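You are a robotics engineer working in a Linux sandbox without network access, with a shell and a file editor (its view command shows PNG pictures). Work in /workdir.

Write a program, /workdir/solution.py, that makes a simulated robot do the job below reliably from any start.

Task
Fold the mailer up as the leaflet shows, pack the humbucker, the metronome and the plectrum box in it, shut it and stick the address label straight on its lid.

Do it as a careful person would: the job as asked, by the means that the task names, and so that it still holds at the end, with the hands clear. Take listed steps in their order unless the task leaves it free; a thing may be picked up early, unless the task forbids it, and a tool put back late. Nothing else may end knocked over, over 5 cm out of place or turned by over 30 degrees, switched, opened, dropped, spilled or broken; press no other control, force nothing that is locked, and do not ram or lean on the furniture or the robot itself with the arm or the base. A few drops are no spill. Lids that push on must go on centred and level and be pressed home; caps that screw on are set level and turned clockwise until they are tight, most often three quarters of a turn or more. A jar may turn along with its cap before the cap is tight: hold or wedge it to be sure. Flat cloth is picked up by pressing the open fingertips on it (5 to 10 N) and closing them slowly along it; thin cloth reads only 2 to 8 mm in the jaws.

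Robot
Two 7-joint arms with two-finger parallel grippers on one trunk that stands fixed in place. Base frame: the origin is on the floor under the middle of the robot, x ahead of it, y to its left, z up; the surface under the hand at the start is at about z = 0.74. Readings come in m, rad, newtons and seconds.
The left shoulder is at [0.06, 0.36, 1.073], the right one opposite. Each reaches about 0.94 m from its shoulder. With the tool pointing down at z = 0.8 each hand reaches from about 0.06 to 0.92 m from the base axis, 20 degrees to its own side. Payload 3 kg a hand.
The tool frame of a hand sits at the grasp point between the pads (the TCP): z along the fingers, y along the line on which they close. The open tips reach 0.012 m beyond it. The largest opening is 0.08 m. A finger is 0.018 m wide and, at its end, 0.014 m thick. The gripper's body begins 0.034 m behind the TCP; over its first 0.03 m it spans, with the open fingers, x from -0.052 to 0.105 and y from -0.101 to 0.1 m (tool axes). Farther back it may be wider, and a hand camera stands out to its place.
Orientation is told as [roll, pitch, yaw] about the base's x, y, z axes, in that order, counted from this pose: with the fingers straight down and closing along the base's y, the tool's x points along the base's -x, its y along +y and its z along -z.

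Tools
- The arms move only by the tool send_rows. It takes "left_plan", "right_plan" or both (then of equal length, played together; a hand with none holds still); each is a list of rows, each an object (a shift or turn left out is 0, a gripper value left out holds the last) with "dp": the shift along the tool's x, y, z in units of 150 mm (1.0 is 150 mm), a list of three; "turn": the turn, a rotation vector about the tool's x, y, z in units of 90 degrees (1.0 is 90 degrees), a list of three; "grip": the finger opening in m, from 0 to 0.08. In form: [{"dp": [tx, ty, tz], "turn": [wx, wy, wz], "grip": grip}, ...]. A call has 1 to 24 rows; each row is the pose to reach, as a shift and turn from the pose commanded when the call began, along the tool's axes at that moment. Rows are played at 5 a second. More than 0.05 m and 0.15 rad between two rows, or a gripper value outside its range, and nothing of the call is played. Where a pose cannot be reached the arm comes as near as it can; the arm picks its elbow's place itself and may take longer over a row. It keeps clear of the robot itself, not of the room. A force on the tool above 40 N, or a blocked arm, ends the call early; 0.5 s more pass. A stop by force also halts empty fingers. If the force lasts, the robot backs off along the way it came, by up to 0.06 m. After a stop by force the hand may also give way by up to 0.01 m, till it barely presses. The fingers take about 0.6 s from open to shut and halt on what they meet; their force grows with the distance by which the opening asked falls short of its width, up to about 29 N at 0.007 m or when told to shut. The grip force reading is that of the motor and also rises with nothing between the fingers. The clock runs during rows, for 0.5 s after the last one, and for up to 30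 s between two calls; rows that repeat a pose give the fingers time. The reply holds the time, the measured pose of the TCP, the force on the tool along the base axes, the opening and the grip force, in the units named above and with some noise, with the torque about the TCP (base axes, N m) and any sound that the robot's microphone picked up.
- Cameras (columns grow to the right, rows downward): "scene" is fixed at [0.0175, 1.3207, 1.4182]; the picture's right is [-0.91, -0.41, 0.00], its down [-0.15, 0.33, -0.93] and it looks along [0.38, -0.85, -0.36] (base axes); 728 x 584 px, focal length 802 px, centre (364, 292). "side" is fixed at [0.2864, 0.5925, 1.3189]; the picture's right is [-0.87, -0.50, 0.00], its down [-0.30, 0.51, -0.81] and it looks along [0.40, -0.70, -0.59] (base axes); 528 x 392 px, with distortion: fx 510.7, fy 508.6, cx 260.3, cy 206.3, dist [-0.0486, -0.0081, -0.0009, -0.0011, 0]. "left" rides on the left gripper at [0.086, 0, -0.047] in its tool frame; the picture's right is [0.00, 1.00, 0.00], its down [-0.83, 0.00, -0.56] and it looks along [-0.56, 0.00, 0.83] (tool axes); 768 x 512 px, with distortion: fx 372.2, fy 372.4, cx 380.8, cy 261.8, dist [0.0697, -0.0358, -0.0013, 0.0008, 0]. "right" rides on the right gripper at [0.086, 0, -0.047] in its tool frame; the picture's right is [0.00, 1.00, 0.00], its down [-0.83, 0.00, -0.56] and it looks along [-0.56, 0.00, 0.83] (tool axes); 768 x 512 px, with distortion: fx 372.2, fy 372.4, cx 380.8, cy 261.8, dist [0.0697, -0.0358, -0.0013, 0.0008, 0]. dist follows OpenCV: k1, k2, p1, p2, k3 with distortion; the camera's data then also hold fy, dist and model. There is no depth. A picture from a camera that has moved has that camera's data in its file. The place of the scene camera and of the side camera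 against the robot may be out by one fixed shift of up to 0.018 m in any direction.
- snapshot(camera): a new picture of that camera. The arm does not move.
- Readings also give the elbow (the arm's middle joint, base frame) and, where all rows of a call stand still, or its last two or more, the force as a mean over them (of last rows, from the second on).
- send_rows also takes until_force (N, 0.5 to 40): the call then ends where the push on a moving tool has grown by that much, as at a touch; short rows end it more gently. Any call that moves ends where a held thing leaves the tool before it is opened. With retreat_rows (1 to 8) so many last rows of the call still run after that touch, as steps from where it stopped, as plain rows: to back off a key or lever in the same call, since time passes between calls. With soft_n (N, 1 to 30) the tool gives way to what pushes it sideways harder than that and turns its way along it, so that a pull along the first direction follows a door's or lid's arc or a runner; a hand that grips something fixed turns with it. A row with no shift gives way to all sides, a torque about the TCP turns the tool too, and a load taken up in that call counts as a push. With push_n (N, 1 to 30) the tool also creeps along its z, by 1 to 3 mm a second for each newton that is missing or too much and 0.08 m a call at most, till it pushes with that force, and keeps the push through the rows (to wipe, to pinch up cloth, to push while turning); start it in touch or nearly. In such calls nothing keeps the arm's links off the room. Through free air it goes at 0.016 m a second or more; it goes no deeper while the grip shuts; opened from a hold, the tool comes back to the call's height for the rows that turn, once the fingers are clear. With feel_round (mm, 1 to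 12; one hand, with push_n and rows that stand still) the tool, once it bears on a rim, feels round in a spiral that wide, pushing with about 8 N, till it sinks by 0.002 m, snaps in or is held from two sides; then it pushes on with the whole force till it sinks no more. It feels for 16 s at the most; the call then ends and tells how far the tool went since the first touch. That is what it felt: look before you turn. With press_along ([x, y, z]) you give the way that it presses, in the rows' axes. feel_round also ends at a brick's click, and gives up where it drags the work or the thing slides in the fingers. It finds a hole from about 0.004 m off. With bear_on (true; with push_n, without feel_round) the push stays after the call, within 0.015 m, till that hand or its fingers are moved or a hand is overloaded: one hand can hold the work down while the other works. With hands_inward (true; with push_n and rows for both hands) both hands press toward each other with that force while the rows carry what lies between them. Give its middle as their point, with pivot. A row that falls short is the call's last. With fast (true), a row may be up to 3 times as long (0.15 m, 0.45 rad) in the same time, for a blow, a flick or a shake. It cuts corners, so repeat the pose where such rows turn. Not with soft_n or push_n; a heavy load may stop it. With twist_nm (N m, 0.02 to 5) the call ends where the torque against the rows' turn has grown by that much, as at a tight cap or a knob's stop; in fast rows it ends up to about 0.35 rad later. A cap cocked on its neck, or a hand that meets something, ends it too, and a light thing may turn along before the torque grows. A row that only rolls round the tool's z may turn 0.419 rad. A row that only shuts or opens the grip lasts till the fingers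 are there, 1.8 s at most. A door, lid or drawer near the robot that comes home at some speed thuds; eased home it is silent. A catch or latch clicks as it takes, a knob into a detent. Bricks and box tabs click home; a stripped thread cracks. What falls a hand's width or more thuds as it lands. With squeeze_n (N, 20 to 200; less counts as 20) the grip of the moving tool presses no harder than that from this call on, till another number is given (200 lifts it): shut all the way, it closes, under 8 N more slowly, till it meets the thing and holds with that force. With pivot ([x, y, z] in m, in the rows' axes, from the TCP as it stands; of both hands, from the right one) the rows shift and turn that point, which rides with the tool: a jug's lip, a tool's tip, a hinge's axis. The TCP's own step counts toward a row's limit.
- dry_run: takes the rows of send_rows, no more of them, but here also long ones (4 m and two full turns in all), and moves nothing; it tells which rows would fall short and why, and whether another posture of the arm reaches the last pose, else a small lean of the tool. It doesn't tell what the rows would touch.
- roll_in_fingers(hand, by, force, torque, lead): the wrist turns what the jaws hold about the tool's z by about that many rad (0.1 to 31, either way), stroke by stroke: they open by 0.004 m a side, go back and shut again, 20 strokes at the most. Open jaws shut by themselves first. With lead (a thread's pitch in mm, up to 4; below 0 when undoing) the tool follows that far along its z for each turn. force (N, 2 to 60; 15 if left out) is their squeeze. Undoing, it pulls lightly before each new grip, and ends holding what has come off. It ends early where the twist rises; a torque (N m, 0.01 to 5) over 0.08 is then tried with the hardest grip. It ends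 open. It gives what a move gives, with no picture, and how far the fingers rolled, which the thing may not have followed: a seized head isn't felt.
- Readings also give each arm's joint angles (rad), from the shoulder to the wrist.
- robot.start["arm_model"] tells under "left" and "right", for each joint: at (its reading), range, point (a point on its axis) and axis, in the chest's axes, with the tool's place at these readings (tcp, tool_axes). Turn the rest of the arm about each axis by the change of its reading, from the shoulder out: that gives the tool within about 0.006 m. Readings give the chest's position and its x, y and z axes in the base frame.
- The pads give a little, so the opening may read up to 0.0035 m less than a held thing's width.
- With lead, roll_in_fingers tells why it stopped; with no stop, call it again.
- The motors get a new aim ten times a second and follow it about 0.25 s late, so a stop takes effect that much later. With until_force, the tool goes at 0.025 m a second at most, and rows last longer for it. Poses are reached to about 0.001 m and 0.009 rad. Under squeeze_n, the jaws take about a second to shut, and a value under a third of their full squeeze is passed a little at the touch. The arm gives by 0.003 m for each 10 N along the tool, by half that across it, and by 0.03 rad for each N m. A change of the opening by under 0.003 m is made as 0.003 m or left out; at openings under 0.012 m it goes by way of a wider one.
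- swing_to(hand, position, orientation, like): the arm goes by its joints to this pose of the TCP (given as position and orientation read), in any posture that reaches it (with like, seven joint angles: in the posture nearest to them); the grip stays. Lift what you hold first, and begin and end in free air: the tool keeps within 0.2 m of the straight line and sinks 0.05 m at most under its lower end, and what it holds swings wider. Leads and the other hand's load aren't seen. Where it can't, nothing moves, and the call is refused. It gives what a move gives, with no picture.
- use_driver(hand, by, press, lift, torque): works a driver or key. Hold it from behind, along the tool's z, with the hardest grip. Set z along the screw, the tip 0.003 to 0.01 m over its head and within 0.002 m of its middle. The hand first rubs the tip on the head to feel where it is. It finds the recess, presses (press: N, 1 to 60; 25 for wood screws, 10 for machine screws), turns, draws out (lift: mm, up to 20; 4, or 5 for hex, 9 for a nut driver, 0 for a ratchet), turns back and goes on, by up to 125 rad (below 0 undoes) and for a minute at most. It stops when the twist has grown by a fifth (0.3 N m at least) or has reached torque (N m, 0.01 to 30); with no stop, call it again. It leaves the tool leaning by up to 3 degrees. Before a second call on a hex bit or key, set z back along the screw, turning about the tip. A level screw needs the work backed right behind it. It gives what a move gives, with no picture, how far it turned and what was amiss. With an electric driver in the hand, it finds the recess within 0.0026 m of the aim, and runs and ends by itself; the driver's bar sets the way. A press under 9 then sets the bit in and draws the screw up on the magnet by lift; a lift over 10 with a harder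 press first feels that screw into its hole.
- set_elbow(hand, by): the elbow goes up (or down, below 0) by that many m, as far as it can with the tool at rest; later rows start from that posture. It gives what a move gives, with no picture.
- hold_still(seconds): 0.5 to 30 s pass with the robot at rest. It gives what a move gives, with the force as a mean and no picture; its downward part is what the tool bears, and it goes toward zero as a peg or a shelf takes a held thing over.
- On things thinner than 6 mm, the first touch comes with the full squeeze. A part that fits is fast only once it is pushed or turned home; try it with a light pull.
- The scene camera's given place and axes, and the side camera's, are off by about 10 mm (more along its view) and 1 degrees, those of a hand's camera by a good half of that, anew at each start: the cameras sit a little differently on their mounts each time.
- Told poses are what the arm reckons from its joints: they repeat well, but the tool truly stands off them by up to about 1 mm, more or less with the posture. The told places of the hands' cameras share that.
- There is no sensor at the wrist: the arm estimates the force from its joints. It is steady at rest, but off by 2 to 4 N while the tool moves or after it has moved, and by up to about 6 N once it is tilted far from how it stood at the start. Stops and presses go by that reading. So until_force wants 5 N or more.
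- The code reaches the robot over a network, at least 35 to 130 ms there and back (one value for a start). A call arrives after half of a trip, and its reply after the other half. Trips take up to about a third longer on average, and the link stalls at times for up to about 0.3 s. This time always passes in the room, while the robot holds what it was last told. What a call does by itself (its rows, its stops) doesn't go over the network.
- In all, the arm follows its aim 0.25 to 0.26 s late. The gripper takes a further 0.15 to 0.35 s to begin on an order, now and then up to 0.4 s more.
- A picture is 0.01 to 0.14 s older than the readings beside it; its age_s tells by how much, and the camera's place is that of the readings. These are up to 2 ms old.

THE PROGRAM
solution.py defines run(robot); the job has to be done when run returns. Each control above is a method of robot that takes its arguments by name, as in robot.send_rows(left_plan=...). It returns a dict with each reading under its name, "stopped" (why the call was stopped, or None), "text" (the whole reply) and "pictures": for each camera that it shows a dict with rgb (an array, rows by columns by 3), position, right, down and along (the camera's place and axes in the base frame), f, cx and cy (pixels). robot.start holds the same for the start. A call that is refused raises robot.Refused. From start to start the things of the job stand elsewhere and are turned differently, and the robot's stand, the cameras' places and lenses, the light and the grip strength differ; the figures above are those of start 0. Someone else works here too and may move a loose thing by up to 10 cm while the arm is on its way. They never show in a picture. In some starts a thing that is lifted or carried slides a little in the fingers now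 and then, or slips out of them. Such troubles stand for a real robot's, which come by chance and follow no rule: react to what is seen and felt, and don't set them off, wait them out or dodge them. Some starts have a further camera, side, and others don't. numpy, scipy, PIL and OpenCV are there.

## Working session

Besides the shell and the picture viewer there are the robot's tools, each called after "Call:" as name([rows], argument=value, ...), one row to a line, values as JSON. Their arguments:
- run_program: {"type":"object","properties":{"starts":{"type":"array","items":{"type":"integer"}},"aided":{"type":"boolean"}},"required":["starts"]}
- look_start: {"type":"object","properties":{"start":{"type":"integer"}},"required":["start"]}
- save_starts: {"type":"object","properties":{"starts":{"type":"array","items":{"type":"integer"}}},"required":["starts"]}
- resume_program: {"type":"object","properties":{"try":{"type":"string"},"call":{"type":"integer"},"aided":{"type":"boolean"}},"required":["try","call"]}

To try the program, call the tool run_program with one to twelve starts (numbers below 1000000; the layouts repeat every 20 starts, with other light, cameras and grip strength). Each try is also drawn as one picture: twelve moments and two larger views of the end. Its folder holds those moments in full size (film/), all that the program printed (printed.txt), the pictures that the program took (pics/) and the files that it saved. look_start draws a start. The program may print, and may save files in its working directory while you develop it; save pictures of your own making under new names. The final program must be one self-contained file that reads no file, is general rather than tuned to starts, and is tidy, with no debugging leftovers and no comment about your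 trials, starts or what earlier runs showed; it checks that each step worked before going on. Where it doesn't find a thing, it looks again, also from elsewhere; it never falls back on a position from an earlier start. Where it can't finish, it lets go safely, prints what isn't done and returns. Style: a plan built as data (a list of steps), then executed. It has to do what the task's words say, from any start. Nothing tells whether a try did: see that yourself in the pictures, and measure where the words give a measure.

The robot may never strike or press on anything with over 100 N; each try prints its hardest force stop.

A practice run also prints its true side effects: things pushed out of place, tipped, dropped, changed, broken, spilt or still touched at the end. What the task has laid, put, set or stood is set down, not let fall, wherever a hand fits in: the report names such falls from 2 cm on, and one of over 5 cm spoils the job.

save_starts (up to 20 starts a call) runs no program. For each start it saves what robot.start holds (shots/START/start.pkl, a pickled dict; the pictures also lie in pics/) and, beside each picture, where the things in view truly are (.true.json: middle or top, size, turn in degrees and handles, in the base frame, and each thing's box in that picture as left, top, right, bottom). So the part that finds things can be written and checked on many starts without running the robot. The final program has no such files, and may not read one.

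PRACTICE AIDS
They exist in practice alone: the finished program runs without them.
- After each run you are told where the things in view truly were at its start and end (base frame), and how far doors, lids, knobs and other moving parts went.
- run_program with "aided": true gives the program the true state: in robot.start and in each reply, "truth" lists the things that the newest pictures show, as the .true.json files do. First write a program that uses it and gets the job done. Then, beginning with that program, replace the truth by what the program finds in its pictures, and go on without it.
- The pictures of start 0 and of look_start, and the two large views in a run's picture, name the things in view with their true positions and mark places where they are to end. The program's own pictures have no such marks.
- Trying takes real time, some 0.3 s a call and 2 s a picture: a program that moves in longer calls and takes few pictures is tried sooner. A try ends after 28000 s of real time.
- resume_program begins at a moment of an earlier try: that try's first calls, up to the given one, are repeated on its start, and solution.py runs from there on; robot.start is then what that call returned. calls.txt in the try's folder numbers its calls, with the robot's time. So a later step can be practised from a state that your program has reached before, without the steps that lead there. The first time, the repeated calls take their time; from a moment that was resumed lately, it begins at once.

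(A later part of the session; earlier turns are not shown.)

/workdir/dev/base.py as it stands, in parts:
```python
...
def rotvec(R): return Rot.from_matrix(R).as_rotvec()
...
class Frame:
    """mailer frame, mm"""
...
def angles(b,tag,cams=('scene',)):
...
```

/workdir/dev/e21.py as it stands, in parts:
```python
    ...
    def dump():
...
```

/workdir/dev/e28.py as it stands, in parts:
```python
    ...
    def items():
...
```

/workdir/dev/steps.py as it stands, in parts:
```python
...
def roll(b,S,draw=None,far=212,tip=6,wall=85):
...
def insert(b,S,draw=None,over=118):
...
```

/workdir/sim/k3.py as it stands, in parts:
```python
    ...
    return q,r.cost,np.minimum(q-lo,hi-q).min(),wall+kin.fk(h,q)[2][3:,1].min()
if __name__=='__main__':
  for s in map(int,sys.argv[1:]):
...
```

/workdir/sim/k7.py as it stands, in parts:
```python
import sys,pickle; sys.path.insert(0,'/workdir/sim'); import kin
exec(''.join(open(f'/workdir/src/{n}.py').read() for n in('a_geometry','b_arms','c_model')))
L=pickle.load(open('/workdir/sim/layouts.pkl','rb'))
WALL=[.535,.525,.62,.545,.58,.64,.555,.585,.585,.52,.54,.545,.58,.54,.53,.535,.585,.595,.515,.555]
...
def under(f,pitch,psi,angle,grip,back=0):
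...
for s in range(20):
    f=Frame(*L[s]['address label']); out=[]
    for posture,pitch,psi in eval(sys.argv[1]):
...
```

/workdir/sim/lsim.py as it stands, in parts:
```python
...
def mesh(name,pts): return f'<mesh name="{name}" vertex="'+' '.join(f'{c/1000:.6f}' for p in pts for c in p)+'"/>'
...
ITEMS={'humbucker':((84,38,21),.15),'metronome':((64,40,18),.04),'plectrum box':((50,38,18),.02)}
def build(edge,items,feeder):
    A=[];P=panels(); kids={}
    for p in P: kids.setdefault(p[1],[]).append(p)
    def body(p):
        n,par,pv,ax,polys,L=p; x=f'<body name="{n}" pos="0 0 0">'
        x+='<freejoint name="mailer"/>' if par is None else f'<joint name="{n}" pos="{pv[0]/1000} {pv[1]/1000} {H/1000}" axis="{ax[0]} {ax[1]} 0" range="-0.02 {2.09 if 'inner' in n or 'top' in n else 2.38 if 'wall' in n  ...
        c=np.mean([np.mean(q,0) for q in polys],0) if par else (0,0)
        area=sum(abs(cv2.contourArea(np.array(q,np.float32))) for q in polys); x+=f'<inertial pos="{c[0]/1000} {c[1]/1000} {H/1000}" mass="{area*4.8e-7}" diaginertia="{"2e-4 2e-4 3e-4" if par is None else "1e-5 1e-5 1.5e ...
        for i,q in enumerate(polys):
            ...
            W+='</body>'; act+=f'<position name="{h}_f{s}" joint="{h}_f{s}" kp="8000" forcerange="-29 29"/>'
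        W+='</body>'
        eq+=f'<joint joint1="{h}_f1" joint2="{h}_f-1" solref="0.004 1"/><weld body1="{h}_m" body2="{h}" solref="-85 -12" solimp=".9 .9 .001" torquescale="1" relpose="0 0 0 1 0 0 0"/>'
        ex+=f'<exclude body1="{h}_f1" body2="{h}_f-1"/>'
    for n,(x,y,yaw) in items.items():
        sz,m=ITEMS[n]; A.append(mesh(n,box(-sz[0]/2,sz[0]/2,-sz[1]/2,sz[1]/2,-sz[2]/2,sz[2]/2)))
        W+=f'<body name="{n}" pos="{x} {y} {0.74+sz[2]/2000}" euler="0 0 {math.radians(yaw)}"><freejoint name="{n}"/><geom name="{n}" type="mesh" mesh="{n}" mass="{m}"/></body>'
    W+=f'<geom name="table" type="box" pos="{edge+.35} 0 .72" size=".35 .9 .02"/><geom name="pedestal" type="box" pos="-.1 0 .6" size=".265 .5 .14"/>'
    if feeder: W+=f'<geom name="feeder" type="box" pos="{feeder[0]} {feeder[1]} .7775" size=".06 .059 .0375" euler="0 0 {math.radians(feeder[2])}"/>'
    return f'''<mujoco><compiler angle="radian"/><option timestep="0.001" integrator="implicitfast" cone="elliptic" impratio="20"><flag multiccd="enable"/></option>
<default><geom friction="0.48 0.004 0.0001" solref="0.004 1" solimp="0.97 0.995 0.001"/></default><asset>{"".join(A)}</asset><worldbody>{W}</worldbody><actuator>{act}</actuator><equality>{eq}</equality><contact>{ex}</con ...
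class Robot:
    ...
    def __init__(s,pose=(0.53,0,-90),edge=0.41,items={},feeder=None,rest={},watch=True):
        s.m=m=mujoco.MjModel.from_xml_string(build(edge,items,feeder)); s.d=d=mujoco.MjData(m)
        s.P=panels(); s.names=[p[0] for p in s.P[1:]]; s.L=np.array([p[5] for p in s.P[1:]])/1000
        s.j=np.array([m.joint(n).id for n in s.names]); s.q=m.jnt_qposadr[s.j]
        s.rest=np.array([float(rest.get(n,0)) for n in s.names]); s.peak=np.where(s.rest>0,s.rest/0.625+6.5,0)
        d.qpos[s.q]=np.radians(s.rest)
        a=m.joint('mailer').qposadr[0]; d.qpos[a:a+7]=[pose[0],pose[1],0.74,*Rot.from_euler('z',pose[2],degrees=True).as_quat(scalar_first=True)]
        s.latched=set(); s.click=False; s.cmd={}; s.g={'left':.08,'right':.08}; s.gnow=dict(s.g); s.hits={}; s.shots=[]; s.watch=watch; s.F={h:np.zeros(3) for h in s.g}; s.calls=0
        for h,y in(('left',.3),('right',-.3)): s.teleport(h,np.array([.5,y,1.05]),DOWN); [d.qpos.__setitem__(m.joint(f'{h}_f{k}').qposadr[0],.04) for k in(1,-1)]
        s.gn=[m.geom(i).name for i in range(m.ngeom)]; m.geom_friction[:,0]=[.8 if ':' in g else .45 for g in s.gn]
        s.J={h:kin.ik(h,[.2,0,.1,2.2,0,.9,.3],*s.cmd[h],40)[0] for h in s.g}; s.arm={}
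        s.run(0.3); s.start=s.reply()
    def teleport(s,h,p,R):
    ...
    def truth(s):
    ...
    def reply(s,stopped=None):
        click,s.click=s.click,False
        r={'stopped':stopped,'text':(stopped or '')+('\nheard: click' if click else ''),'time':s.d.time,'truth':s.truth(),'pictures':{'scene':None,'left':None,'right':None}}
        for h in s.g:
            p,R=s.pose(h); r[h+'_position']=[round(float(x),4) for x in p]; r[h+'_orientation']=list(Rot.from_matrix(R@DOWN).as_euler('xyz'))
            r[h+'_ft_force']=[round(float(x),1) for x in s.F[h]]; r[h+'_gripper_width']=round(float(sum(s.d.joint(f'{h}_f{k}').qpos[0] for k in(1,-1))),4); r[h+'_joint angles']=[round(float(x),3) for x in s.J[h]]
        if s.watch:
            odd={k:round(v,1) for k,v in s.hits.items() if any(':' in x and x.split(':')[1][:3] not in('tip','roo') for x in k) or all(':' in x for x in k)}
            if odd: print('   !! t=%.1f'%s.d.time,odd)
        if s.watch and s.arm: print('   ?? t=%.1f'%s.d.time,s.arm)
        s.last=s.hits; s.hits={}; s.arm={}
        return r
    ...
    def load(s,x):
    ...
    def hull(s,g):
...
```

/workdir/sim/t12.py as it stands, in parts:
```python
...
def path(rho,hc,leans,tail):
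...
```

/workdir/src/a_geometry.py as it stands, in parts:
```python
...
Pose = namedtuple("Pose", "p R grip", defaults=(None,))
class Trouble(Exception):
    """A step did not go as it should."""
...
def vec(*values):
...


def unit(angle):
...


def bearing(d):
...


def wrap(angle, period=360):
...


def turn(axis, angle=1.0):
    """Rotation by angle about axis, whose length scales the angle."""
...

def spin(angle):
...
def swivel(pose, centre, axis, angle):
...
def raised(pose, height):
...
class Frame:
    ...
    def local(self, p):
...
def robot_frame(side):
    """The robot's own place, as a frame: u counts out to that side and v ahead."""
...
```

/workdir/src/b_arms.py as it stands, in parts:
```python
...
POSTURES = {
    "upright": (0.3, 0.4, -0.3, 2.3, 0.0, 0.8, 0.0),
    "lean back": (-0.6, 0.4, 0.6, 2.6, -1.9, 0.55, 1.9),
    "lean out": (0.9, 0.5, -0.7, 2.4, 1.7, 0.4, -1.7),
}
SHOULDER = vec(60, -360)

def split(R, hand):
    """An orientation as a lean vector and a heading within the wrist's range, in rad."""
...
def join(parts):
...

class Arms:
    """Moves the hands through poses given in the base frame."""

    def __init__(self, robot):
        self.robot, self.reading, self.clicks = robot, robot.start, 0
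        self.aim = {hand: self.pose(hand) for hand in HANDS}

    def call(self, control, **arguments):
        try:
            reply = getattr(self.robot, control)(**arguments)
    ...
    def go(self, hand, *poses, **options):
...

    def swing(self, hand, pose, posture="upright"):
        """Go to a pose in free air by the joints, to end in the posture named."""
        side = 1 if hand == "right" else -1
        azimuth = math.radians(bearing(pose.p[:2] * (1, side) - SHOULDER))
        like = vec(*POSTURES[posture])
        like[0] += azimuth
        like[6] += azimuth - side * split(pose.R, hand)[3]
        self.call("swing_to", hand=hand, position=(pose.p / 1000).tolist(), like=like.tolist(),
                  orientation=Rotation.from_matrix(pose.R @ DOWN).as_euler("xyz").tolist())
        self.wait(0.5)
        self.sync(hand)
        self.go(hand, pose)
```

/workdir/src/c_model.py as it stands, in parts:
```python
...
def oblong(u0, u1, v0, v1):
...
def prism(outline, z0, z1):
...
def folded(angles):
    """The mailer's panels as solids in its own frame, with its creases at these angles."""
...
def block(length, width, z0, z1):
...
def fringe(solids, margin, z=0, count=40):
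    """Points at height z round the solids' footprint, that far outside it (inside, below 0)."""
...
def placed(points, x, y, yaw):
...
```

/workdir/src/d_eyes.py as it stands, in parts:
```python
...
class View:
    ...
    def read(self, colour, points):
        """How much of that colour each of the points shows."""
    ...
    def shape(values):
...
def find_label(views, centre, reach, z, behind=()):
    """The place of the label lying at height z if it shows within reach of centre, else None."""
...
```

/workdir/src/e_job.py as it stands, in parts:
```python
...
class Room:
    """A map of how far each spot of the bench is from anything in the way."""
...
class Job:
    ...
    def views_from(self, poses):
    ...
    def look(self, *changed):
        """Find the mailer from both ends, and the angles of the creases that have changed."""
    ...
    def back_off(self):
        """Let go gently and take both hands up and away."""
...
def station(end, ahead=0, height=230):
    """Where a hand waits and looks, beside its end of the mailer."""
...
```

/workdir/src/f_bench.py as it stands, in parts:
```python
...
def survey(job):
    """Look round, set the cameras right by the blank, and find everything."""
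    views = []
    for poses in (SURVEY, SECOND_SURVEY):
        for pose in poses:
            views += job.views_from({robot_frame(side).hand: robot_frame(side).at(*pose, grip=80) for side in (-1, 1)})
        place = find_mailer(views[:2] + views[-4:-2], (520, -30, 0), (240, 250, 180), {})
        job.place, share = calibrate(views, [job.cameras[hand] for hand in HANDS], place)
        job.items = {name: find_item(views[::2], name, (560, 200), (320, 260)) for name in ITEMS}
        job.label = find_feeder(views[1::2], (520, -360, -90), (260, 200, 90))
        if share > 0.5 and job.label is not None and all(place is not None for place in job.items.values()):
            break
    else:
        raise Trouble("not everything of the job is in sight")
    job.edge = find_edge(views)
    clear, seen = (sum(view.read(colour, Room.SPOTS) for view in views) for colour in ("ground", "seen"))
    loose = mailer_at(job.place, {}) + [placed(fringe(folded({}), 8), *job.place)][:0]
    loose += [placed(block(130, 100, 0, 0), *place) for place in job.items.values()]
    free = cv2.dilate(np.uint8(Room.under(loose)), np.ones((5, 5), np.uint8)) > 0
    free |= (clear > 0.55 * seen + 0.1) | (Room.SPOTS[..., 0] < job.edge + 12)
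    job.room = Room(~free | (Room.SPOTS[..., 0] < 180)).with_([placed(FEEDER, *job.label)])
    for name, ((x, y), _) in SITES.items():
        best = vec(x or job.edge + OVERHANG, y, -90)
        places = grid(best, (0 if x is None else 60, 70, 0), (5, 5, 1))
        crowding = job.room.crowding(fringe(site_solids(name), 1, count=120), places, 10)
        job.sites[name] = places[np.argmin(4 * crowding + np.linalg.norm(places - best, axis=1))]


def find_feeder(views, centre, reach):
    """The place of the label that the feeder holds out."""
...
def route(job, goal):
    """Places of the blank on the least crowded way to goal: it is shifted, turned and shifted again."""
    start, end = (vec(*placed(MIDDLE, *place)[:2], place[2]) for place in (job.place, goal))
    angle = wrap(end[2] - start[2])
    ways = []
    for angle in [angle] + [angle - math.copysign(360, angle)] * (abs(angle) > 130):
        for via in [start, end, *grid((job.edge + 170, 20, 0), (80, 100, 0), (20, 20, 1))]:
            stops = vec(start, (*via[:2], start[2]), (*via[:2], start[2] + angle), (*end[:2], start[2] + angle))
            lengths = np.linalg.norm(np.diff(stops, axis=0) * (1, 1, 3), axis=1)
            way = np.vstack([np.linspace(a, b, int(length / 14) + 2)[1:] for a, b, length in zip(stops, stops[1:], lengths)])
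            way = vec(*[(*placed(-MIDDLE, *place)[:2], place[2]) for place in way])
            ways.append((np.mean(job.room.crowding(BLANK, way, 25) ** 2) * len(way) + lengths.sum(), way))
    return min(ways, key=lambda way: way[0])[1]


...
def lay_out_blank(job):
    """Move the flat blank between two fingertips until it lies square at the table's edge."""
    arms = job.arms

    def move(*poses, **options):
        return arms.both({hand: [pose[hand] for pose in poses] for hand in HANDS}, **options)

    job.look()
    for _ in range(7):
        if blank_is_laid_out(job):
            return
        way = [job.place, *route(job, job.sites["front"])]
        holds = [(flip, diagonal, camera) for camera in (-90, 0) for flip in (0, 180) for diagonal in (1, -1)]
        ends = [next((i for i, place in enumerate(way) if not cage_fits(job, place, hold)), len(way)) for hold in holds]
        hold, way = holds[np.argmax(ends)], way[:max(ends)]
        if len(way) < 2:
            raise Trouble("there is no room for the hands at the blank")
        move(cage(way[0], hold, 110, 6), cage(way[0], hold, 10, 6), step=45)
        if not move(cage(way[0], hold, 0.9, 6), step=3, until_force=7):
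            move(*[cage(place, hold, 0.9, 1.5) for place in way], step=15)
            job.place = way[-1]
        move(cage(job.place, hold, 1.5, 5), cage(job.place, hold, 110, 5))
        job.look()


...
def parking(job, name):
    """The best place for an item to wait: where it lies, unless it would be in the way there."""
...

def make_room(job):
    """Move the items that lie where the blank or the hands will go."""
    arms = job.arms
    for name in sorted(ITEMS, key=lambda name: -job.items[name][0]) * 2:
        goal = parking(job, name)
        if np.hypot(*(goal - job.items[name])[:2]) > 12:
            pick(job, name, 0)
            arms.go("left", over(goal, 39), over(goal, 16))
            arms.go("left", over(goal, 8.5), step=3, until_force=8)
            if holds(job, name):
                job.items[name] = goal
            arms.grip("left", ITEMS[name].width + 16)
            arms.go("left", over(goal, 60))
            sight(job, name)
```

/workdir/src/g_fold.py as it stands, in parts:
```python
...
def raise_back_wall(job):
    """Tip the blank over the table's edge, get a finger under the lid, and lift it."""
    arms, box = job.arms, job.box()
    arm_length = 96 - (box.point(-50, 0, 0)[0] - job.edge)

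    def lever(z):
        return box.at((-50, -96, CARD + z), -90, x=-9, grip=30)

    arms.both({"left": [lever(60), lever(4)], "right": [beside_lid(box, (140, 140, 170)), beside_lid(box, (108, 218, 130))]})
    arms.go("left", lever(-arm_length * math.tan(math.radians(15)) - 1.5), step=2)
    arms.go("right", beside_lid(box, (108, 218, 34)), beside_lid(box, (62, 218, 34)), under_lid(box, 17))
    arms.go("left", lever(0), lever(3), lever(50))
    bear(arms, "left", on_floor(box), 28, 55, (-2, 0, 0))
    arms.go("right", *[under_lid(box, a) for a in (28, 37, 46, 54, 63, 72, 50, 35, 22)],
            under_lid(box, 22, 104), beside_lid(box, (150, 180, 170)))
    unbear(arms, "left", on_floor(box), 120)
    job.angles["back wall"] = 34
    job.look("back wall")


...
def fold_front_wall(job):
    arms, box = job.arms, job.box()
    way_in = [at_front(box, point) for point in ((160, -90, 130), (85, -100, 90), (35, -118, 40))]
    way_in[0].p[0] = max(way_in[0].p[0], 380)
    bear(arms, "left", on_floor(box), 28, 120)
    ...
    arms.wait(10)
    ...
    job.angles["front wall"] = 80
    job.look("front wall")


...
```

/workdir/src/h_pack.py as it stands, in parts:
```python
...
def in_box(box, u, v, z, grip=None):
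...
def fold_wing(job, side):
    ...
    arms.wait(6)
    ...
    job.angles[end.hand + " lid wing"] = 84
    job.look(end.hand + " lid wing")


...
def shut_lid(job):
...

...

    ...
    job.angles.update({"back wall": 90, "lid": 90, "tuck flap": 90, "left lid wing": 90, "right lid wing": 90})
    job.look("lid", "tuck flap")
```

```bash
cd /workdir; cat > src/i_label.py <<'EOF'
# ---------------------------------------------------------------- the label

GRIPPED = (-31, -30)            # the place on the label's free edge where the fingers take it
STICK_AT = (17, 0)              # where the leaflet shows the label on the lid


def under_label(frame, edge, pitch, grip=0, back=0):
    """The lower pad under the label's free edge, at edge (v, z), with the pads pitched down by that angle."""
    pose = frame.at((GRIPPED[0], *edge), 0, 90 - pitch, -90, y=grip / 2, back=back - 12, grip=grip)
    return swivel(pose, frame.point(GRIPPED[0], *edge), pose.R[:, 1], 25)


def sight_label(job):
    for reach, height in ((10, 230), (130, 330)):
        x, y, yaw = job.label
        above = robot_frame(1).at((min(-y, 380), max(x + 40, 430), height), -90, grip=80)
        place = find_feeder(job.views_from({"right": above}), job.label, (reach, reach, 30))
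        if place is not None:
            job.label = place
            return Frame(*place)
    raise Trouble("the label is not in sight")


def peel_label(job):
    """Bend the label's free edge up with one pad, pinch it, and roll the label off the feeder."""
    arms, feeder, pitch = job.arms, sight_label(job), 72

    def bent(angle, grip, gap=0, back=0):
        return under_label(feeder, (-10 - gap, FEEDER_TOP - 0.5) + 20 * unit(180 - angle), pitch, grip, back)

    arms.swing("right", bent(-20, 80, 5, 50), "lean out")
    arms.go("right", bent(-20, 80, 5))
    arms.go("right", *[bent(angle, 80) for angle in np.linspace(0, pitch, 10)], step=4)
    arms.go("right", *[bent(pitch, grip) for grip in (*range(75, 10, -5), 0, 0, 0, 0)])
    held = bent(pitch, 0)
    rolled = [swivel(held, feeder.point(-13, 0, FEEDER_TOP), feeder.axes[:, 1], angle) for angle in range(2, 24, 2)]
    arms.go("right", *rolled, raised(rolled[-1], 10), raised(held, 30), step=2.5)
    arms.go("right", raised(held, 70))


def label_in_hand(job, spot):
    """Where the label lies that the right hand holds with its far edge on the lid."""
    views = job.views_from({"left": job.box(-1).at((120, 60, 190), 0, grip=80)})
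    solid = block(*LABEL, -0.1, 0.1) @ turn((1, 0, 0), -28).T + (0, 1.5, TOP + 14)
    place, share = fit(views, lambda place: [placed(solid, *place)], (spot.x, spot.y, spot.yaw), (10, 10, 15),
                       "white", "not white", (20, 12, 6, 4, 3))
    if share < 0.35:
        raise Trouble("the label is not in the fingers")
    return place


def lay_label(job):
    """The right hand holds the label on the lid, the left presses its far part on, the right lets go."""
    arms, box = job.arms, job.box()
    target = spot = Frame(*box.point(*STICK_AT, 0)[:2], box.yaw)

    def holding(height, grip=0, back=0):
        return under_label(spot, (-24.8 - back, TOP + height), 35, grip)

    def pressing(u, v, height):
        return target.at((u, v, TOP + 5 + height), 110, 35, 110, grip=0)

    arms.swing("right", under_label(spot, (-30, TOP + 130), 72))
    arms.go("right", holding(100), holding(50))
    arms.go("right", holding(28), step=5)
    x, y, yaw = label_in_hand(job, spot) - (spot.x, spot.y, spot.yaw)
    if abs(yaw) > 3 or math.hypot(x, y) > 6:
        arms.go("right", holding(50))
        spot = Frame(*(target.origin - spin(-yaw) @ (x, y, 0))[:2], target.yaw - yaw)
        arms.go("right", holding(50))
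    arms.go("right", holding(21), step=3)
    arms.swing("left", pressing(-70, 100, 90), "lean out")
    arms.go("left", pressing(-20, 22, 30), pressing(-20, 22, 8))
    arms.go("left", pressing(-20, 22, -3), step=2)
    arms.go("right", *[holding(21.5, 8)] * 3)
    arms.go("right", holding(21.5, 8, 30), step=3)
    arms.go("right", holding(21.5, 8, 50), holding(90, 8, 60), under_label(spot, (-60, TOP + 160), 72, 8))
    arms.go("left", pressing(-20, 22, 30), pressing(-70, 100, 90))
    for side in (-1, 1):
        arms.swing(job.box(side).hand, station(job.box(side)))


def find_label_on_lid(job):
    views = job.views_from({"right": in_box(job.box(), 17, 20, 210, 80)})
    return find_label(views, job.place, (60, 30, 45), TOP)


def press_label(job):
    """Dab the whole label down with the shut fingertips, and see that it lies straight."""
    arms, place = job.arms, find_label_on_lid(job)
    if place is None:
        raise Trouble("the label is not on the lid")
    label = Frame(*place)
    arms.go("right", in_box(label, 0, 20, TOP + 60, 0))
    for v in (20, 0, -20):
        for u in (0, -26, 26):
            arms.go("right", in_box(label, u, v, TOP + 12), in_box(label, u, v, TOP + 2))
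            arms.go("right", in_box(label, u, v, TOP - 5), step=2, until_force=9)
            arms.go("right", in_box(label, u, v, TOP + 12))
    place = find_label_on_lid(job)
    job.labelled = place is not None and abs(wrap(place[2] - job.place[2], 180)) < 5
    arms.go("right", station(job.box()))


def stick_label(job):
    peel_label(job)
    lay_label(job)


EOF
cat > src/j_plan.py <<'EOF'
# ---------------------------------------------------------------- the plan

# What the step is for, how it is done, the creases that it changes, and how to tell that it worked.
Step = namedtuple("Step", "aim action arguments creases done")


def stands(crease, angle):
    return lambda job: job.angles.get(crease, 0) >= angle


PLAN = [
    Step("find the things", survey, (), None, lambda job: bool(job.sites)),
    Step("make room", make_room, (), None, room_is_made),
    Step("lay out the blank", lay_out_blank, (), None, blank_is_laid_out),
    Step("raise the back wall", raise_back_wall, (), ["back wall"], stands("back wall", 22)),
    Step("fold the front wall", fold_front_wall, (), ["front wall"], stands("front wall", 68)),
    Step("fold the back wall", fold_back_wall, (), ["back wall"], stands("back wall", 70)),
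    Step("fold and lock the left end", fold_end, (-1,), [], lambda job: -1 in job.latched),
    Step("fold and lock the right end", fold_end, (1,), [], lambda job: 1 in job.latched),
    Step("pack the metronome", pack, ("metronome", -41), None, lambda job: "metronome" in job.packed),
    Step("pack the plectrum box", pack, ("plectrum box", 41), None, lambda job: "plectrum box" in job.packed),
    Step("pack the humbucker", pack, ("humbucker", 0), None, lambda job: "humbucker" in job.packed),
    Step("fold the lid's left wing", fold_wing, (-1,), ["left lid wing"], stands("left lid wing", 70)),
    Step("fold the lid's right wing", fold_wing, (1,), ["right lid wing"], stands("right lid wing", 70)),
    Step("shut the lid", shut_lid, (), ["lid", "tuck flap"], stands("lid", 84)),
    Step("lay the label on the lid", stick_label, (), None, lambda job: find_label_on_lid(job) is not None),
    Step("press the label on straight", press_label, (), None, lambda job: job.labelled),
]


def carry_out(job, step):
    """Try a step up to three times. Tells whether it worked."""
    for _ in range(3):
        try:
            step.action(job, *step.arguments)
        except Trouble as trouble:
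            print(f"Trouble while trying to {step.aim}: {trouble}")
            job.back_off()
        if step.creases is not None:
            job.look(*step.creases)
        if step.done(job):
            return True
    return False


def run(robot):
    job, steps = Job(robot), list(PLAN)
    try:
        while steps and carry_out(job, steps[0]):
            del steps[0]
    except Trouble as trouble:
        print("Giving up:", trouble)
    print("Not done: " + ", ".join(step.aim for step in steps) if steps else "The mailer is packed, shut and labelled.")
EOF
python3 - <<'EOF'
import re
def sub(f,a,b,n=1):
    s=open(f).read(); assert s.count(a)>=1,(f,a); open(f,'w').write(s.replace(a,b) if n==0 else s.replace(a,b,n))
g='/workdir/src/g_fold.py'; h='/workdir/src/h_pack.py'; f='/workdir/src/f_bench.py'; b='/workdir/src/b_arms.py'
sub(g,'    job.look("back wall")\n','',0); sub(g,'    job.look("front wall")\n',''); sub(g,'    job.look()\n','')
sub(h,'    job.look(end.hand + " lid wing")\n',''); sub(h,'    job.look("lid", "tuck flap")\n','')
sub(f,' + [placed(fringe(folded({}), 8), *job.place)][:0]','')
sub(f,'''def make_room(job):''','''def room_is_made(job):
    return all(np.hypot(*(parking(job, name) - job.items[name])[:2]) < 25 for name in ITEMS)


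def make_room(job):''')
sub(b,'''class Arms:
''','''def skeleton(model, angles):
    """The tool's pose and the places of the joints, in the chest's frame (m), at these joint angles."""
    R, shift, joints = np.eye(3), np.zeros(3), []
    for at, point, axis, angle in zip(model["at"], model["point"], model["axis"], angles):
        joints.append(R @ point + shift)
        Q = turn(R @ axis, math.degrees(angle - at))
        R, shift = Q @ R, Q @ (shift - joints[-1]) + joints[-1]
    return Pose(R @ model["tcp"] + shift, R @ np.transpose(model["tool_axes"])), np.array(joints)


class Arms:
''')
sub(b,'''    def swing(self, hand, pose, posture="upright"):
        """Go to a pose in free air by the joints, to end in the posture named."""
        side = 1 if hand == "right" else -1
        azimuth = math.radians(bearing(pose.p[:2] * (1, side) - SHOULDER))
        like = vec(*POSTURES[posture])
        like[0] += azimuth
        like[6] += azimuth - side * split(pose.R, hand)[3]
''','''    def joints_for(self, hand, pose, posture):
        """Joint angles like the posture's that reach the pose, off their limits and with the elbow kept in."""
        model, side = self.robot.start["arm_model"][hand], 1 if hand == "right" else -1
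        low, high = np.transpose(model["range"])
        azimuth = math.radians(bearing(pose.p[:2] * (1, side) - SHOULDER[:2]))
        like = POSTURES[posture] + vec(azimuth, 0, 0, 0, 0, 0, azimuth - side * split(pose.R, hand)[3])

        def misfit(angles):
            tool, joints = skeleton(model, angles)
            return np.hstack([300 * (tool.p - (pose.p - (0, 0, SHOULDER[2])) / 1000), 100 * rotvec(tool.R @ pose.R.T),
                              2 * np.maximum(0.35 - np.minimum(angles - low, high - angles), 0),
                              20 * max(-0.42 - side * joints[3, 1], 0), 0.3 * (angles - like)])

        return least_squares(misfit, np.clip(like, low + 0.1, high - 0.1), bounds=(low, high), max_nfev=40).x

    def swing(self, hand, pose, posture="upright"):
        """Go to a pose in free air by the joints, to end in the posture named."""
        like = self.joints_for(hand, pose, posture)
''')
sub(b,'SHOULDER = vec(60, -360)','SHOULDER = vec(60, -360, 1073)')
EOF
python3 -c "
import pickle; s=pickle.load(open('/workdir/shots/1/start.pkl','rb')); print([k for k in s]); print({k:(type(v),len(v)) for k,v in s['arm_model']['right'].items()}); print(s['chest position'])"; for n in 0 5 9; do python3 -c "
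import pickle; s=pickle.load(open('/workdir/shots/$n/start.pkl','rb')); print(s['chest position'],s['left_position'],s['right_position'])"; done; grep -n "def sweep" -A8 dev/base.py; grep -n "def swing" -A12 dev/base.py; grep -n "def likes" -A12 dev/base.py
```

```text
['stopped', 'text', 'time', 'left_position', 'left_orientation', 'left_ft_force', 'left_ft_torque', 'left_gripper_width', 'left_gripper_force', 'left_joint angles', 'left_elbow', 'right_position', 'right_orientation', 'right_ft_force', 'right_ft_torque', 'right_gripper_width', 'right_gripper_force', 'right_joint angles', 'right_elbow', 'chest position', 'chest axes', 'pictures', 'arm_model']
{'at': (<class 'list'>, 7), 'range': (<class 'list'>, 7), 'point': (<class 'list'>, 7), 'axis': (<class 'list'>, 7), 'slides': (<class 'list'>, 7), 'tcp': (<class 'list'>, 3), 'tool_axes': (<class 'list'>, 3)}
[-0.0001, -0.0002, 1.0729]
[0.0001, -0.0001, 1.073] [0.4737, 0.2251, 1.002] [0.5018, -0.2095, 1.0294]
[-0.0001, -0.0001, 1.0728] [0.5636, 0.1985, 1.0178] [0.5803, -0.2983, 1.0365]
[0.0, 0.0001, 1.0731] [0.5742, 0.2696, 1.0781] [0.5038, -0.1924, 0.9819]
158:def sweep(theta,L,lean,d,half=1.4):
159-    """fingertip corner (outward, up) that holds a flap of length L at angle theta"""
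160-    a,l=d2r(theta),d2r(lean); p=V(math.cos(a),math.sin(a)); n=V(math.sin(a),-math.cos(a))
161-    q=L*p+half*n+d*V(-math.sin(l),-math.cos(l)) if theta<90-lean else (L-d)*p+half*n
162-    return q[0],q[1]+1.4
163-def angles(b,tag,cams=('scene',)):
164-    for c in cams: b.snap(c)
165-    b.show(tag)
166-def dry(b,**paths):
37:    def swing(s,h,p,R,g=None,fam=None):
38-        k=1 if h=='right' else -1; az=math.atan2(k*p[1]+0.36,p[0]-0.06)
39-        q7=float(az-k*split(R,h)[3]); fam=fam or ('B' if R[0,2]>0.25 else 'N')
40-        kw={'like':{'B':[az-0.6,0.4,0.6,2.6,-1.9,0.55,q7+1.9],'N':[az+0.3,0.4,-0.3,2.3,0.0,0.8,q7],'C':[az+.9,.5,-.7,2.4,1.7,.4,q7-1.7]}[fam]}
41-        s.note(s.robot.swing_to(hand=h,position=[float(x) for x in p],orientation=[float(x) for x in R2rpy(R)],**kw))
42-        s.wait(0.5); s.sync(h); s.to(h,p,R,g); s.where(h)
43-    def fine(s,h,p,R=None,**kw):
44-        s.to(h,p,R,**kw); p,R=s.cmd[h]; s.sync(h); return s.to(h,p,R)
45-    def move(s,step=0.03,astep=0.12,grip=None,**kw):
46-        """left=[(p,R[,grip])...], right=[...]"""
47-        paths={h:kw.pop(h) for h in HANDS if h in kw}
48-        n=max(len(p) for p in paths.values())
49-        rows={h:[] for h in paths}
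```

```bash
cd /workdir; python3 - <<'EOF'
s=open('/workdir/sim/lsim.py').read()
s=s.replace("def build(edge,items,feeder):","EXTRA=''\ndef build(edge,items,feeder):").replace("    if feeder: W+=","    W+=EXTRA\n    if feeder: W+=")
s=s.replace("s.run(0.3); s.start=s.reply()","s.run(0.3); s.start=dict(s.reply(),arm_model=kin._st['arm_model'])")
s=s.replace("or all(':' in x for x in k)}","or all(':' in x for x in k) or any(x[:3] in('fee','lea','ped','wal') for x in k)}")
open('/workdir/sim/lsim.py','w').write(s)
EOF
cat > build.sh <<'EOF'
#!/bin/bash
# build.sh [dev files...] : concatenates the sources (and dev files) into solution.py
cd /workdir; cat src/[a-j]_*.py "$@" > solution.py; python3 -c "import ast;ast.parse(open('solution.py').read())"
EOF
chmod +x build.sh
cat > sim/whole.py <<'EOF'
"""whole job in the local replica with fake vision: whole.py layout [first step] [last step]"""
import sys,time,pickle,glob; sys.path.insert(0,'/workdir/sim'); import lsim,kin,mujoco
exec(''.join(open(f).read() for f in sorted(glob.glob('/workdir/src/[a-j]_*.py'))))
np.set_printoptions(precision=1,suppress=True,linewidth=200)
LAY=pickle.load(open('/workdir/sim/layouts.pkl','rb'))
EDGE=[450,450,350,300,400,250,350,300,400,350,350,250,350,350,450,250,300,450,250,250]
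WALL=[.535,.525,.62,.545,.58,.64,.555,.585,.585,.52,.54,.545,.58,.54,.53,.535,.585,.595,.515,.555]
LEAF=[(910,150,910,-250),(870,150,850,-250),(850,100,830,-280),(740,240,720,-190),(870,110,870,-310),(710,120,730,-310),(810,270,750,-150),(690,160,730,-260),(870,120,790,-290),(820,130,800,-290),(820,110,820,-300),(710,60,700,-330),(780,160,760,-260),(800,180,800,-230),(850,280,950,-130),(720,120,640,-310),(750,160,780,-270),(850,50,940,-350),(720,260,720,-150),(680,270,700,-150)]
LEAD={2:345,5:345,16:345,4:400,7:400,8:400,11:400,12:350}
def obstacles(n):
    e=EDGE[n]; x0,y0,x1,y1=LEAF[n]; yaw=bearing((x1-x0,y1-y0)); ly=LEAD.get(n,450)
    O={'leaflet':placed(np.array([(u,v,z) for u in(-210,210) for v,z in((0,0),(193,0),(96,265))],float),(x0+x1)/2,(y0+y1)/2,yaw),
       'leads':prism(oblong(e+40,e+260,ly,ly+150),740,752),'pedals':prism(oblong(e+320,e+620,ly-20,ly+250),740,808),'wall':prism(oblong(0,1100,-WALL[n]*1000-50,-WALL[n]*1000),740,1600)}
    return O
def world(n):
    global r,L,N,O
    N=n; L=LAY[n]; O=obstacles(n); lsim.EXTRA=''; A=''
    m=lambda k:(L[k][0]/1000,L[k][1]/1000,L[k][2])
    build0=getattr(lsim,'build0',lsim.build); lsim.build0=build0
    def build(*a):
        x=build0(*a)
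        return x.replace('</asset>',''.join(lsim.mesh(k,v) for k,v in O.items())+'</asset>').replace('</worldbody>',''.join(f'<geom name="{k}" type="mesh" mesh="{k}"/>' for k in O)+'</worldbody>')
    lsim.build=build
    r=lsim.Robot(m('mailer'),EDGE[n]/1000,{k:m(k) for k in ITEMS},m('feeder')); return r
rng=np.random.default_rng(0)
def true(name):
    t=next(t for t in r.truth() if t['name']==name); return vec(t['centre'][0]*1000,t['centre'][1]*1000,t['yaw'])
def true_angles(): return {t['name'][7:]:t['now'] for t in r.truth() if 'now' in t}
class FakeView:
    def read(s,colour,points):
        return np.ones(points.shape[:2]) if colour=='seen' else 1.0-Room.under(list(O.values()))
def fake_view(job,hand): job.cameras[hand]=None; return FakeView()
Job.view=fake_view
noise=lambda s:rng.normal(0,1,3)*(s,s,s/3)
find_mailer=lambda *a:true('mailer')
calibrate=lambda *a:(true('mailer')+noise(.6),.9)
fit_mailer=lambda v,p,angles,changed:(true('mailer')+noise(.6),{k:true_angles()[k] for k in[*angles,*changed]},.9)
def find_item(v,name,centre,reach):
    p=true(name)+noise(1); return p if (np.abs(p[:2]-centre)<=vec(*reach)+8).all() else None
find_feeder=lambda *a:vec(*L['address label'])
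find_label=lambda v,centre,*a:vec(*centre)
label_in_hand=lambda job,spot:vec(spot.x,spot.y,spot.yaw)
find_edge=lambda v:EDGE[N]
def state():
    a=true_angles(); return f"t={r.d.time:.0f} {true('mailer')} "+' '.join(f"{''.join(w[0] for w in k.split())}{v:.0f}" for k,v in a.items() if v>3)+' | '+' '.join(str(true(k)) for k in ITEMS)
def play(job,first,last):
    for i,step in list(enumerate(PLAN))[first:last+1]:
        print('==',i,step.aim,flush=True); ok=carry_out(job,step); print('   ',ok,state(),flush=True)
        if not ok: return False
    return True
if __name__=='__main__':
    world(int(sys.argv[1])); job=Job(r); play(job,0,int(sys.argv[2]) if len(sys.argv)>2 else 99); print(job.sites)
EOF
time timeout 550 python3 sim/whole.py 1 2>&1 | cut -c1-260 | head -120
```

```text
== 0 find the things
    True t=9 [521. -18. -91.]  | [586. 333. 125.] [635. 217.  26.] [737. 342. 141.]
== 1 make room
Traceback (most recent call last):
  File "/workdir/sim/whole.py", line 52, in <module>
    world(int(sys.argv[1])); job=Job(r); play(job,0,int(sys.argv[2]) if len(sys.argv)>2 else 99); print(job.sites)
                                         ~~~~^^^^^^^^^^^^^^^^^^^^^^^^^^^^^^^^^^^^^^^^^^^^^^^^^^^
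  File "/workdir/sim/whole.py", line 48, in play
    print('==',i,step.aim,flush=True); ok=carry_out(job,step); print('   ',ok,state(),flush=True)
                                          ~~~~~~~~~^^^^^^^^^^
  File "<string>", line 1440, in carry_out
  File "<string>", line 900, in make_room
  File "<string>", line 880, in parking
  File "<string>", line 775, in route
TypeError: can't multiply sequence by non-int of type 'numpy.bool'
real	0m2.261s
user	0m2.365s
sys	0m0.069s
```

```bash
cd /workdir; sed -i 's/\* (abs(angle) > 130)/* int(abs(angle) > 130)/' src/f_bench.py; cat >> sim/whole.py <<'EOF'
EOF
python3 - <<'EOF'
s=open('/workdir/sim/whole.py').read()
s=s.replace("def play(job,first,last):","""SWEPT={}; NOW=[None]
def record():
    glide=lsim.Robot.glide
    def g(s,*a,**k):
        out=glide(s,*a,**k); p=true('mailer'); F=Frame(*p[:2],-90)
        for i,n in enumerate(s.gn):
            if ':' in n:
                v=s.hull(i)[0]*1000
                if v[:,2].min()<830: 
                    w=np.vstack([v]+[v*t+np.roll(v,k,0)*(1-t) for k in(1,2,4) for t in(.25,.5,.75)]); SWEPT.setdefault(NOW[0],[]).append(F.local(w[w[:,2]<830]))
        return out
    lsim.Robot.glide=g
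def play(job,first,last):""").replace("print('==',i,step.aim,flush=True);","NOW[0]=step.aim; print('==',i,step.aim,flush=True);")
s=s.replace("world(int(sys.argv[1])); job=Job(r); play(job,0,int(sys.argv[2]) if len(sys.argv)>2 else 99); print(job.sites)","world(int(sys.argv[1])); job=Job(r); record(); play(job,0,int(sys.argv[2]) if len(sys.argv)>2 else 99); print(job.sites); pickle.dump({k:np.vstack(v) for k,v in SWEPT.items()},open(f'/tmp/swept{N}.pkl','wb'))")
open('/workdir/sim/whole.py','w').write(s)
EOF
time timeout 570 python3 sim/whole.py 1 2>&1 | cut -c1-260 | head -120
```

```text
== 0 find the things
    True t=9 [521. -18. -91.]  | [586. 333. 125.] [635. 217.  26.] [737. 342. 141.]
== 1 make room
    True t=39 [521. -18. -91.]  | [ 460.5  400.3 -150.1] [710.  257.6 -90. ] [737. 342. 141.]
== 2 lay out the blank
    True t=55 [525.   38.  -90.6]  | [ 460.6  400.2 -150. ] [710.  257.6 -90. ] [737. 342. 141.]
== 3 raise the back wall
   ?? t=72.1 {'apart': 0.204}
    True t=78 [523.3  38.  -90.5] bw26 | [ 460.7  400.1 -149.9] [710.  257.6 -90. ] [737. 342. 141.]
== 4 fold the front wall
   ?? t=92.3 {'apart': 0.174}
   ?? t=95.6 {'apart': 0.181}
    True t=104 [523.8  38.  -90.3] fw81 bw26 | [ 460.8  400.  -149.9] [710.  257.6 -90. ] [737. 342. 141.]
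== 5 fold the back wall
    True t=127 [521.   38.  -91.1] fw81 bw81 l10 | [ 460.9  399.9 -149.8] [710.  257.6 -90. ] [737. 342. 141.]
== 6 fold and lock the left end
   !! t=148.6 {('lid', 'right:body'): np.float64(0.3)}
   ?? t=149.2 {'apart': 0.21}
   ?? t=164.8 {'apart': 0.194}
   ?? t=165.2 {'apart': 0.199}
   ?? t=166.5 {'apart': 0.2}
   ?? t=166.9 {'apart': 0.201}
   ?? t=167.5 {'apart': 0.201}
   !! t=168.8 {('left wall top', 'left:body'): np.float64(1.8)}
   ?? t=168.8 {'apart': 0.196}
   !! t=170.5 {('left wall top', 'left:body'): np.float64(1.9)}
   !! t=171.0 {('left wall top', 'left:body'): np.float64(1.9)}
   !! t=171.4 {('left wall top', 'left:body'): np.float64(1.9)}
   !! t=176.3 {('left wall top', 'left:body'): np.float64(1.9)}
   !! t=178.1 {('left wall top', 'left:body'): np.float64(3.9), ('left:box', 'lid'): np.float64(3.6), ('left:wrist', 'tuck flap'): np.float64(1.7)}
   !! t=179.0 {('left:box', 'lid'): np.float64(2.4), ('left wall top', 'left:body'): np.float64(20.7), ('left:wrist', 'tuck flap'): np.float64(1.1)}
   !! t=179.8 {('left:box', 'lid'): np.float64(1.5), ('left wall top', 'left:body'): np.float64(4.9)}
   !! t=184.3 {('left:box', 'lid'): np.float64(0.4), ('left wall top', 'left:body'): np.float64(14.5)}
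   !! t=186.0 {('left wall top', 'left:body'): np.float64(5.3)}
   !! t=186.5 {('left wall top', 'left:body'): np.float64(5.3)}
   !! t=186.9 {('left wall top', 'left:body'): np.float64(5.3)}
   !! t=188.0 {('left wall top', 'left:body'): np.float64(5.4)}
   ?? t=188.0 {'apart': 0.2}
   !! t=188.6 {('left wall top', 'left:body'): np.float64(8.4)}
   ?? t=188.6 {'apart': 0.2}
   !! t=189.2 {('left wall top', 'left:body'): np.float64(5.6), ('lid', 'right:body'): np.float64(0.6)}
   ?? t=189.2 {'apart': 0.2}
   !! t=189.9 {('lid', 'right:body'): np.float64(0.8), ('left wall top', 'left:body'): np.float64(5.4)}
   ?? t=189.9 {'apart': 0.199}
   !! t=191.1 {('lid', 'right:body'): np.float64(0.6), ('left wall top', 'left:body'): np.float64(5.4)}
   ?? t=191.1 {'apart': 0.201}
   !! t=192.8 {('lid', 'right:body'): np.float64(0.9)}
   !! t=193.3 {('lid', 'right:body'): np.float64(0.6)}
   !! t=193.8 {('lid', 'right:body'): np.float64(0.4)}
   !! t=194.2 {('lid', 'right:body'): np.float64(0.6)}
    True t=199 [527.1  20.8 -89.6] fw85 bw85 l10 lfe89 lbe89 low90 lwt90 liw90 | [ 461.2  399.5 -149.6] [710.  257.6 -90. ] [737. 342. 141.]
== 7 fold and lock the right end
   !! t=204.2 {('left:body', 'lid'): np.float64(0.3)}
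   !! t=206.4 {('left:body', 'lid'): np.float64(1.3)}
   !! t=206.9 {('left:body', 'lid'): np.float64(0.4)}
   !! t=211.9 {('left:body', 'lid'): np.float64(0.8)}
   !! t=212.8 {('left:body', 'lid'): np.float64(0.5)}
   !! t=213.3 {('left:body', 'lid'): np.float64(0.4)}
   !! t=214.8 {('left:body', 'lid'): np.float64(0.5)}
   !! t=216.5 {('left:body', 'lid'): np.float64(0.4)}
   !! t=217.0 {('left:body', 'lid'): np.float64(0.4)}
   !! t=217.4 {('left:body', 'lid'): np.float64(0.3)}
   !! t=222.5 {('left:body', 'lid'): np.float64(0.4)}
   ?? t=222.5 {'apart': 0.202}
   !! t=223.1 {('left:body', 'lid'): np.float64(0.4)}
   ?? t=223.1 {'apart': 0.188}
   !! t=223.7 {('left:body', 'lid'): np.float64(0.4)}
   !! t=225.4 {('left:body', 'lid'): np.float64(0.4)}
   !! t=227.1 {('left:body', 'lid'): np.float64(0.5)}
   !! t=227.6 {('left:body', 'lid'): np.float64(0.3)}
   !! t=228.0 {('left:body', 'lid'): np.float64(0.2)}
   !! t=228.9 {('left:body', 'lid'): np.float64(0.2)}
   !! t=231.4 {('left:body', 'lid'): np.float64(0.3)}
   !! t=232.0 {('left:body', 'lid'): np.float64(0.5)}
   !! t=232.7 {('left:body', 'lid'): np.float64(0.3)}
   !! t=233.3 {('left:body', 'lid'): np.float64(0.2)}
   !! t=233.8 {('left:body', 'lid'): np.float64(0.4)}
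   !! t=234.2 {('left:body', 'lid'): np.float64(0.7)}
   !! t=234.9 {('left:body', 'lid'): np.float64(0.2)}
   !! t=235.5 {('left:body', 'lid'): np.float64(0.3)}
   !! t=236.2 {('left:body', 'lid'): np.float64(0.3)}
   !! t=237.0 {('left:body', 'lid'): np.float64(0.3)}
   !! t=237.9 {('left:body', 'lid'): np.float64(0.5)}
   !! t=238.5 {('left:body', 'lid'): np.float64(0.3)}
   ?? t=238.5 {'apart': 0.189}
   !! t=239.0 {('left:body', 'lid'): np.float64(0.6)}
   ?? t=239.0 {'apart': 0.193}
   !! t=241.2 {('left:body', 'lid'): np.float64(0.3)}
   ?? t=241.2 {'apart': 0.191}
   !! t=242.9 {('left:body', 'lid'): np.float64(0.3), ('right wall top', 'right:body'): np.float64(5.6)}
   ?? t=242.9 {'apart': 0.197}
   !! t=243.9 {('left:body', 'lid'): np.float64(0.2), ('right wall top', 'right:body'): np.float64(9.4)}
   ?? t=243.9 {'apart': 0.198}
   !! t=244.8 {('left:body', 'lid'): np.float64(0.3), ('right wall top', 'right:body'): np.float64(15.2)}
   ?? t=244.8 {'apart': 0.199}
   !! t=246.0 {('left:body', 'lid'): np.float64(0.3)}
   ?? t=246.0 {'apart': 0.196}
   !! t=247.7 {('left:body', 'lid'): np.float64(0.4)}
   ?? t=247.7 {'apart': 0.206}
   !! t=248.2 {('left:body', 'lid'): np.float64(0.2)}
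   !! t=248.7 {('left:body', 'lid'): np.float64(0.2)}
   !! t=250.1 {('left:body', 'lid'): np.float64(0.2)}
   !! t=251.1 {('left:body', 'lid'): np.float64(0.2)}
   !! t=252.2 {('left:body', 'lid'): np.float64(0.1)}
    True t=256 [525.6  81.  -90.2] fw85 bw85 l10 lfe89 lbe89 low90 lwt90 liw90 rfe89 rbe89 row90 rwt90 riw90 | [ 461.4  399.3 -149.5] [710.  257.6 -90. ] [737. 342. 141.]
== 8 pack the metronome
   !! t=272.6 {('left:box', 'tuck flap'): np.float64(0.4)}
   !! t=273.9 {('left:box', 'tuck flap'): np.float64(0.1), ('left:box', 'lid'): np.float64(0.1)}
   !! t=274.6 {('left:box', 'lid'): np.float64(0.2)}
   !! t=275.4 {('left:box', 'lid'): np.float64(0.1)}
   ?? t=276.3 {'apart': 0.208}
    True t=277 [525.8  82.2 -90.4] fw85 bw85 l10 lfe89 lbe89 low90 lwt90 liw90 rfe89 rbe89 row90 rwt90 riw90 | [ 461.5  399.2 -149.4] [532.1 123.4  -0.3] [737. 342. 141.]
== 9 pack the plectrum box
   !! t=282.5 {('left:body', 'pedals'): np.float64(10.3)}
   !! t=283.0 {('left:body', 'pedals'): np.float64(8.9)}
   !! t=287.3 {('left:body', 'pedals'): np.float64(22.5)}
   !! t=287.8 {('left:body', 'pedals'): np.float64(8.7)}
   !! t=289.0 {('left:body', 'pedals'): np.float64(1.9)}
   !! t=291.7 {('left:body', 'pedals'): np.float64(16.8)}
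   !! t=292.2 {('left:body', 'pedals'): np.float64(4.3)}
real	1m30.222s
user	1m30.008s
sys	0m0.105s
```

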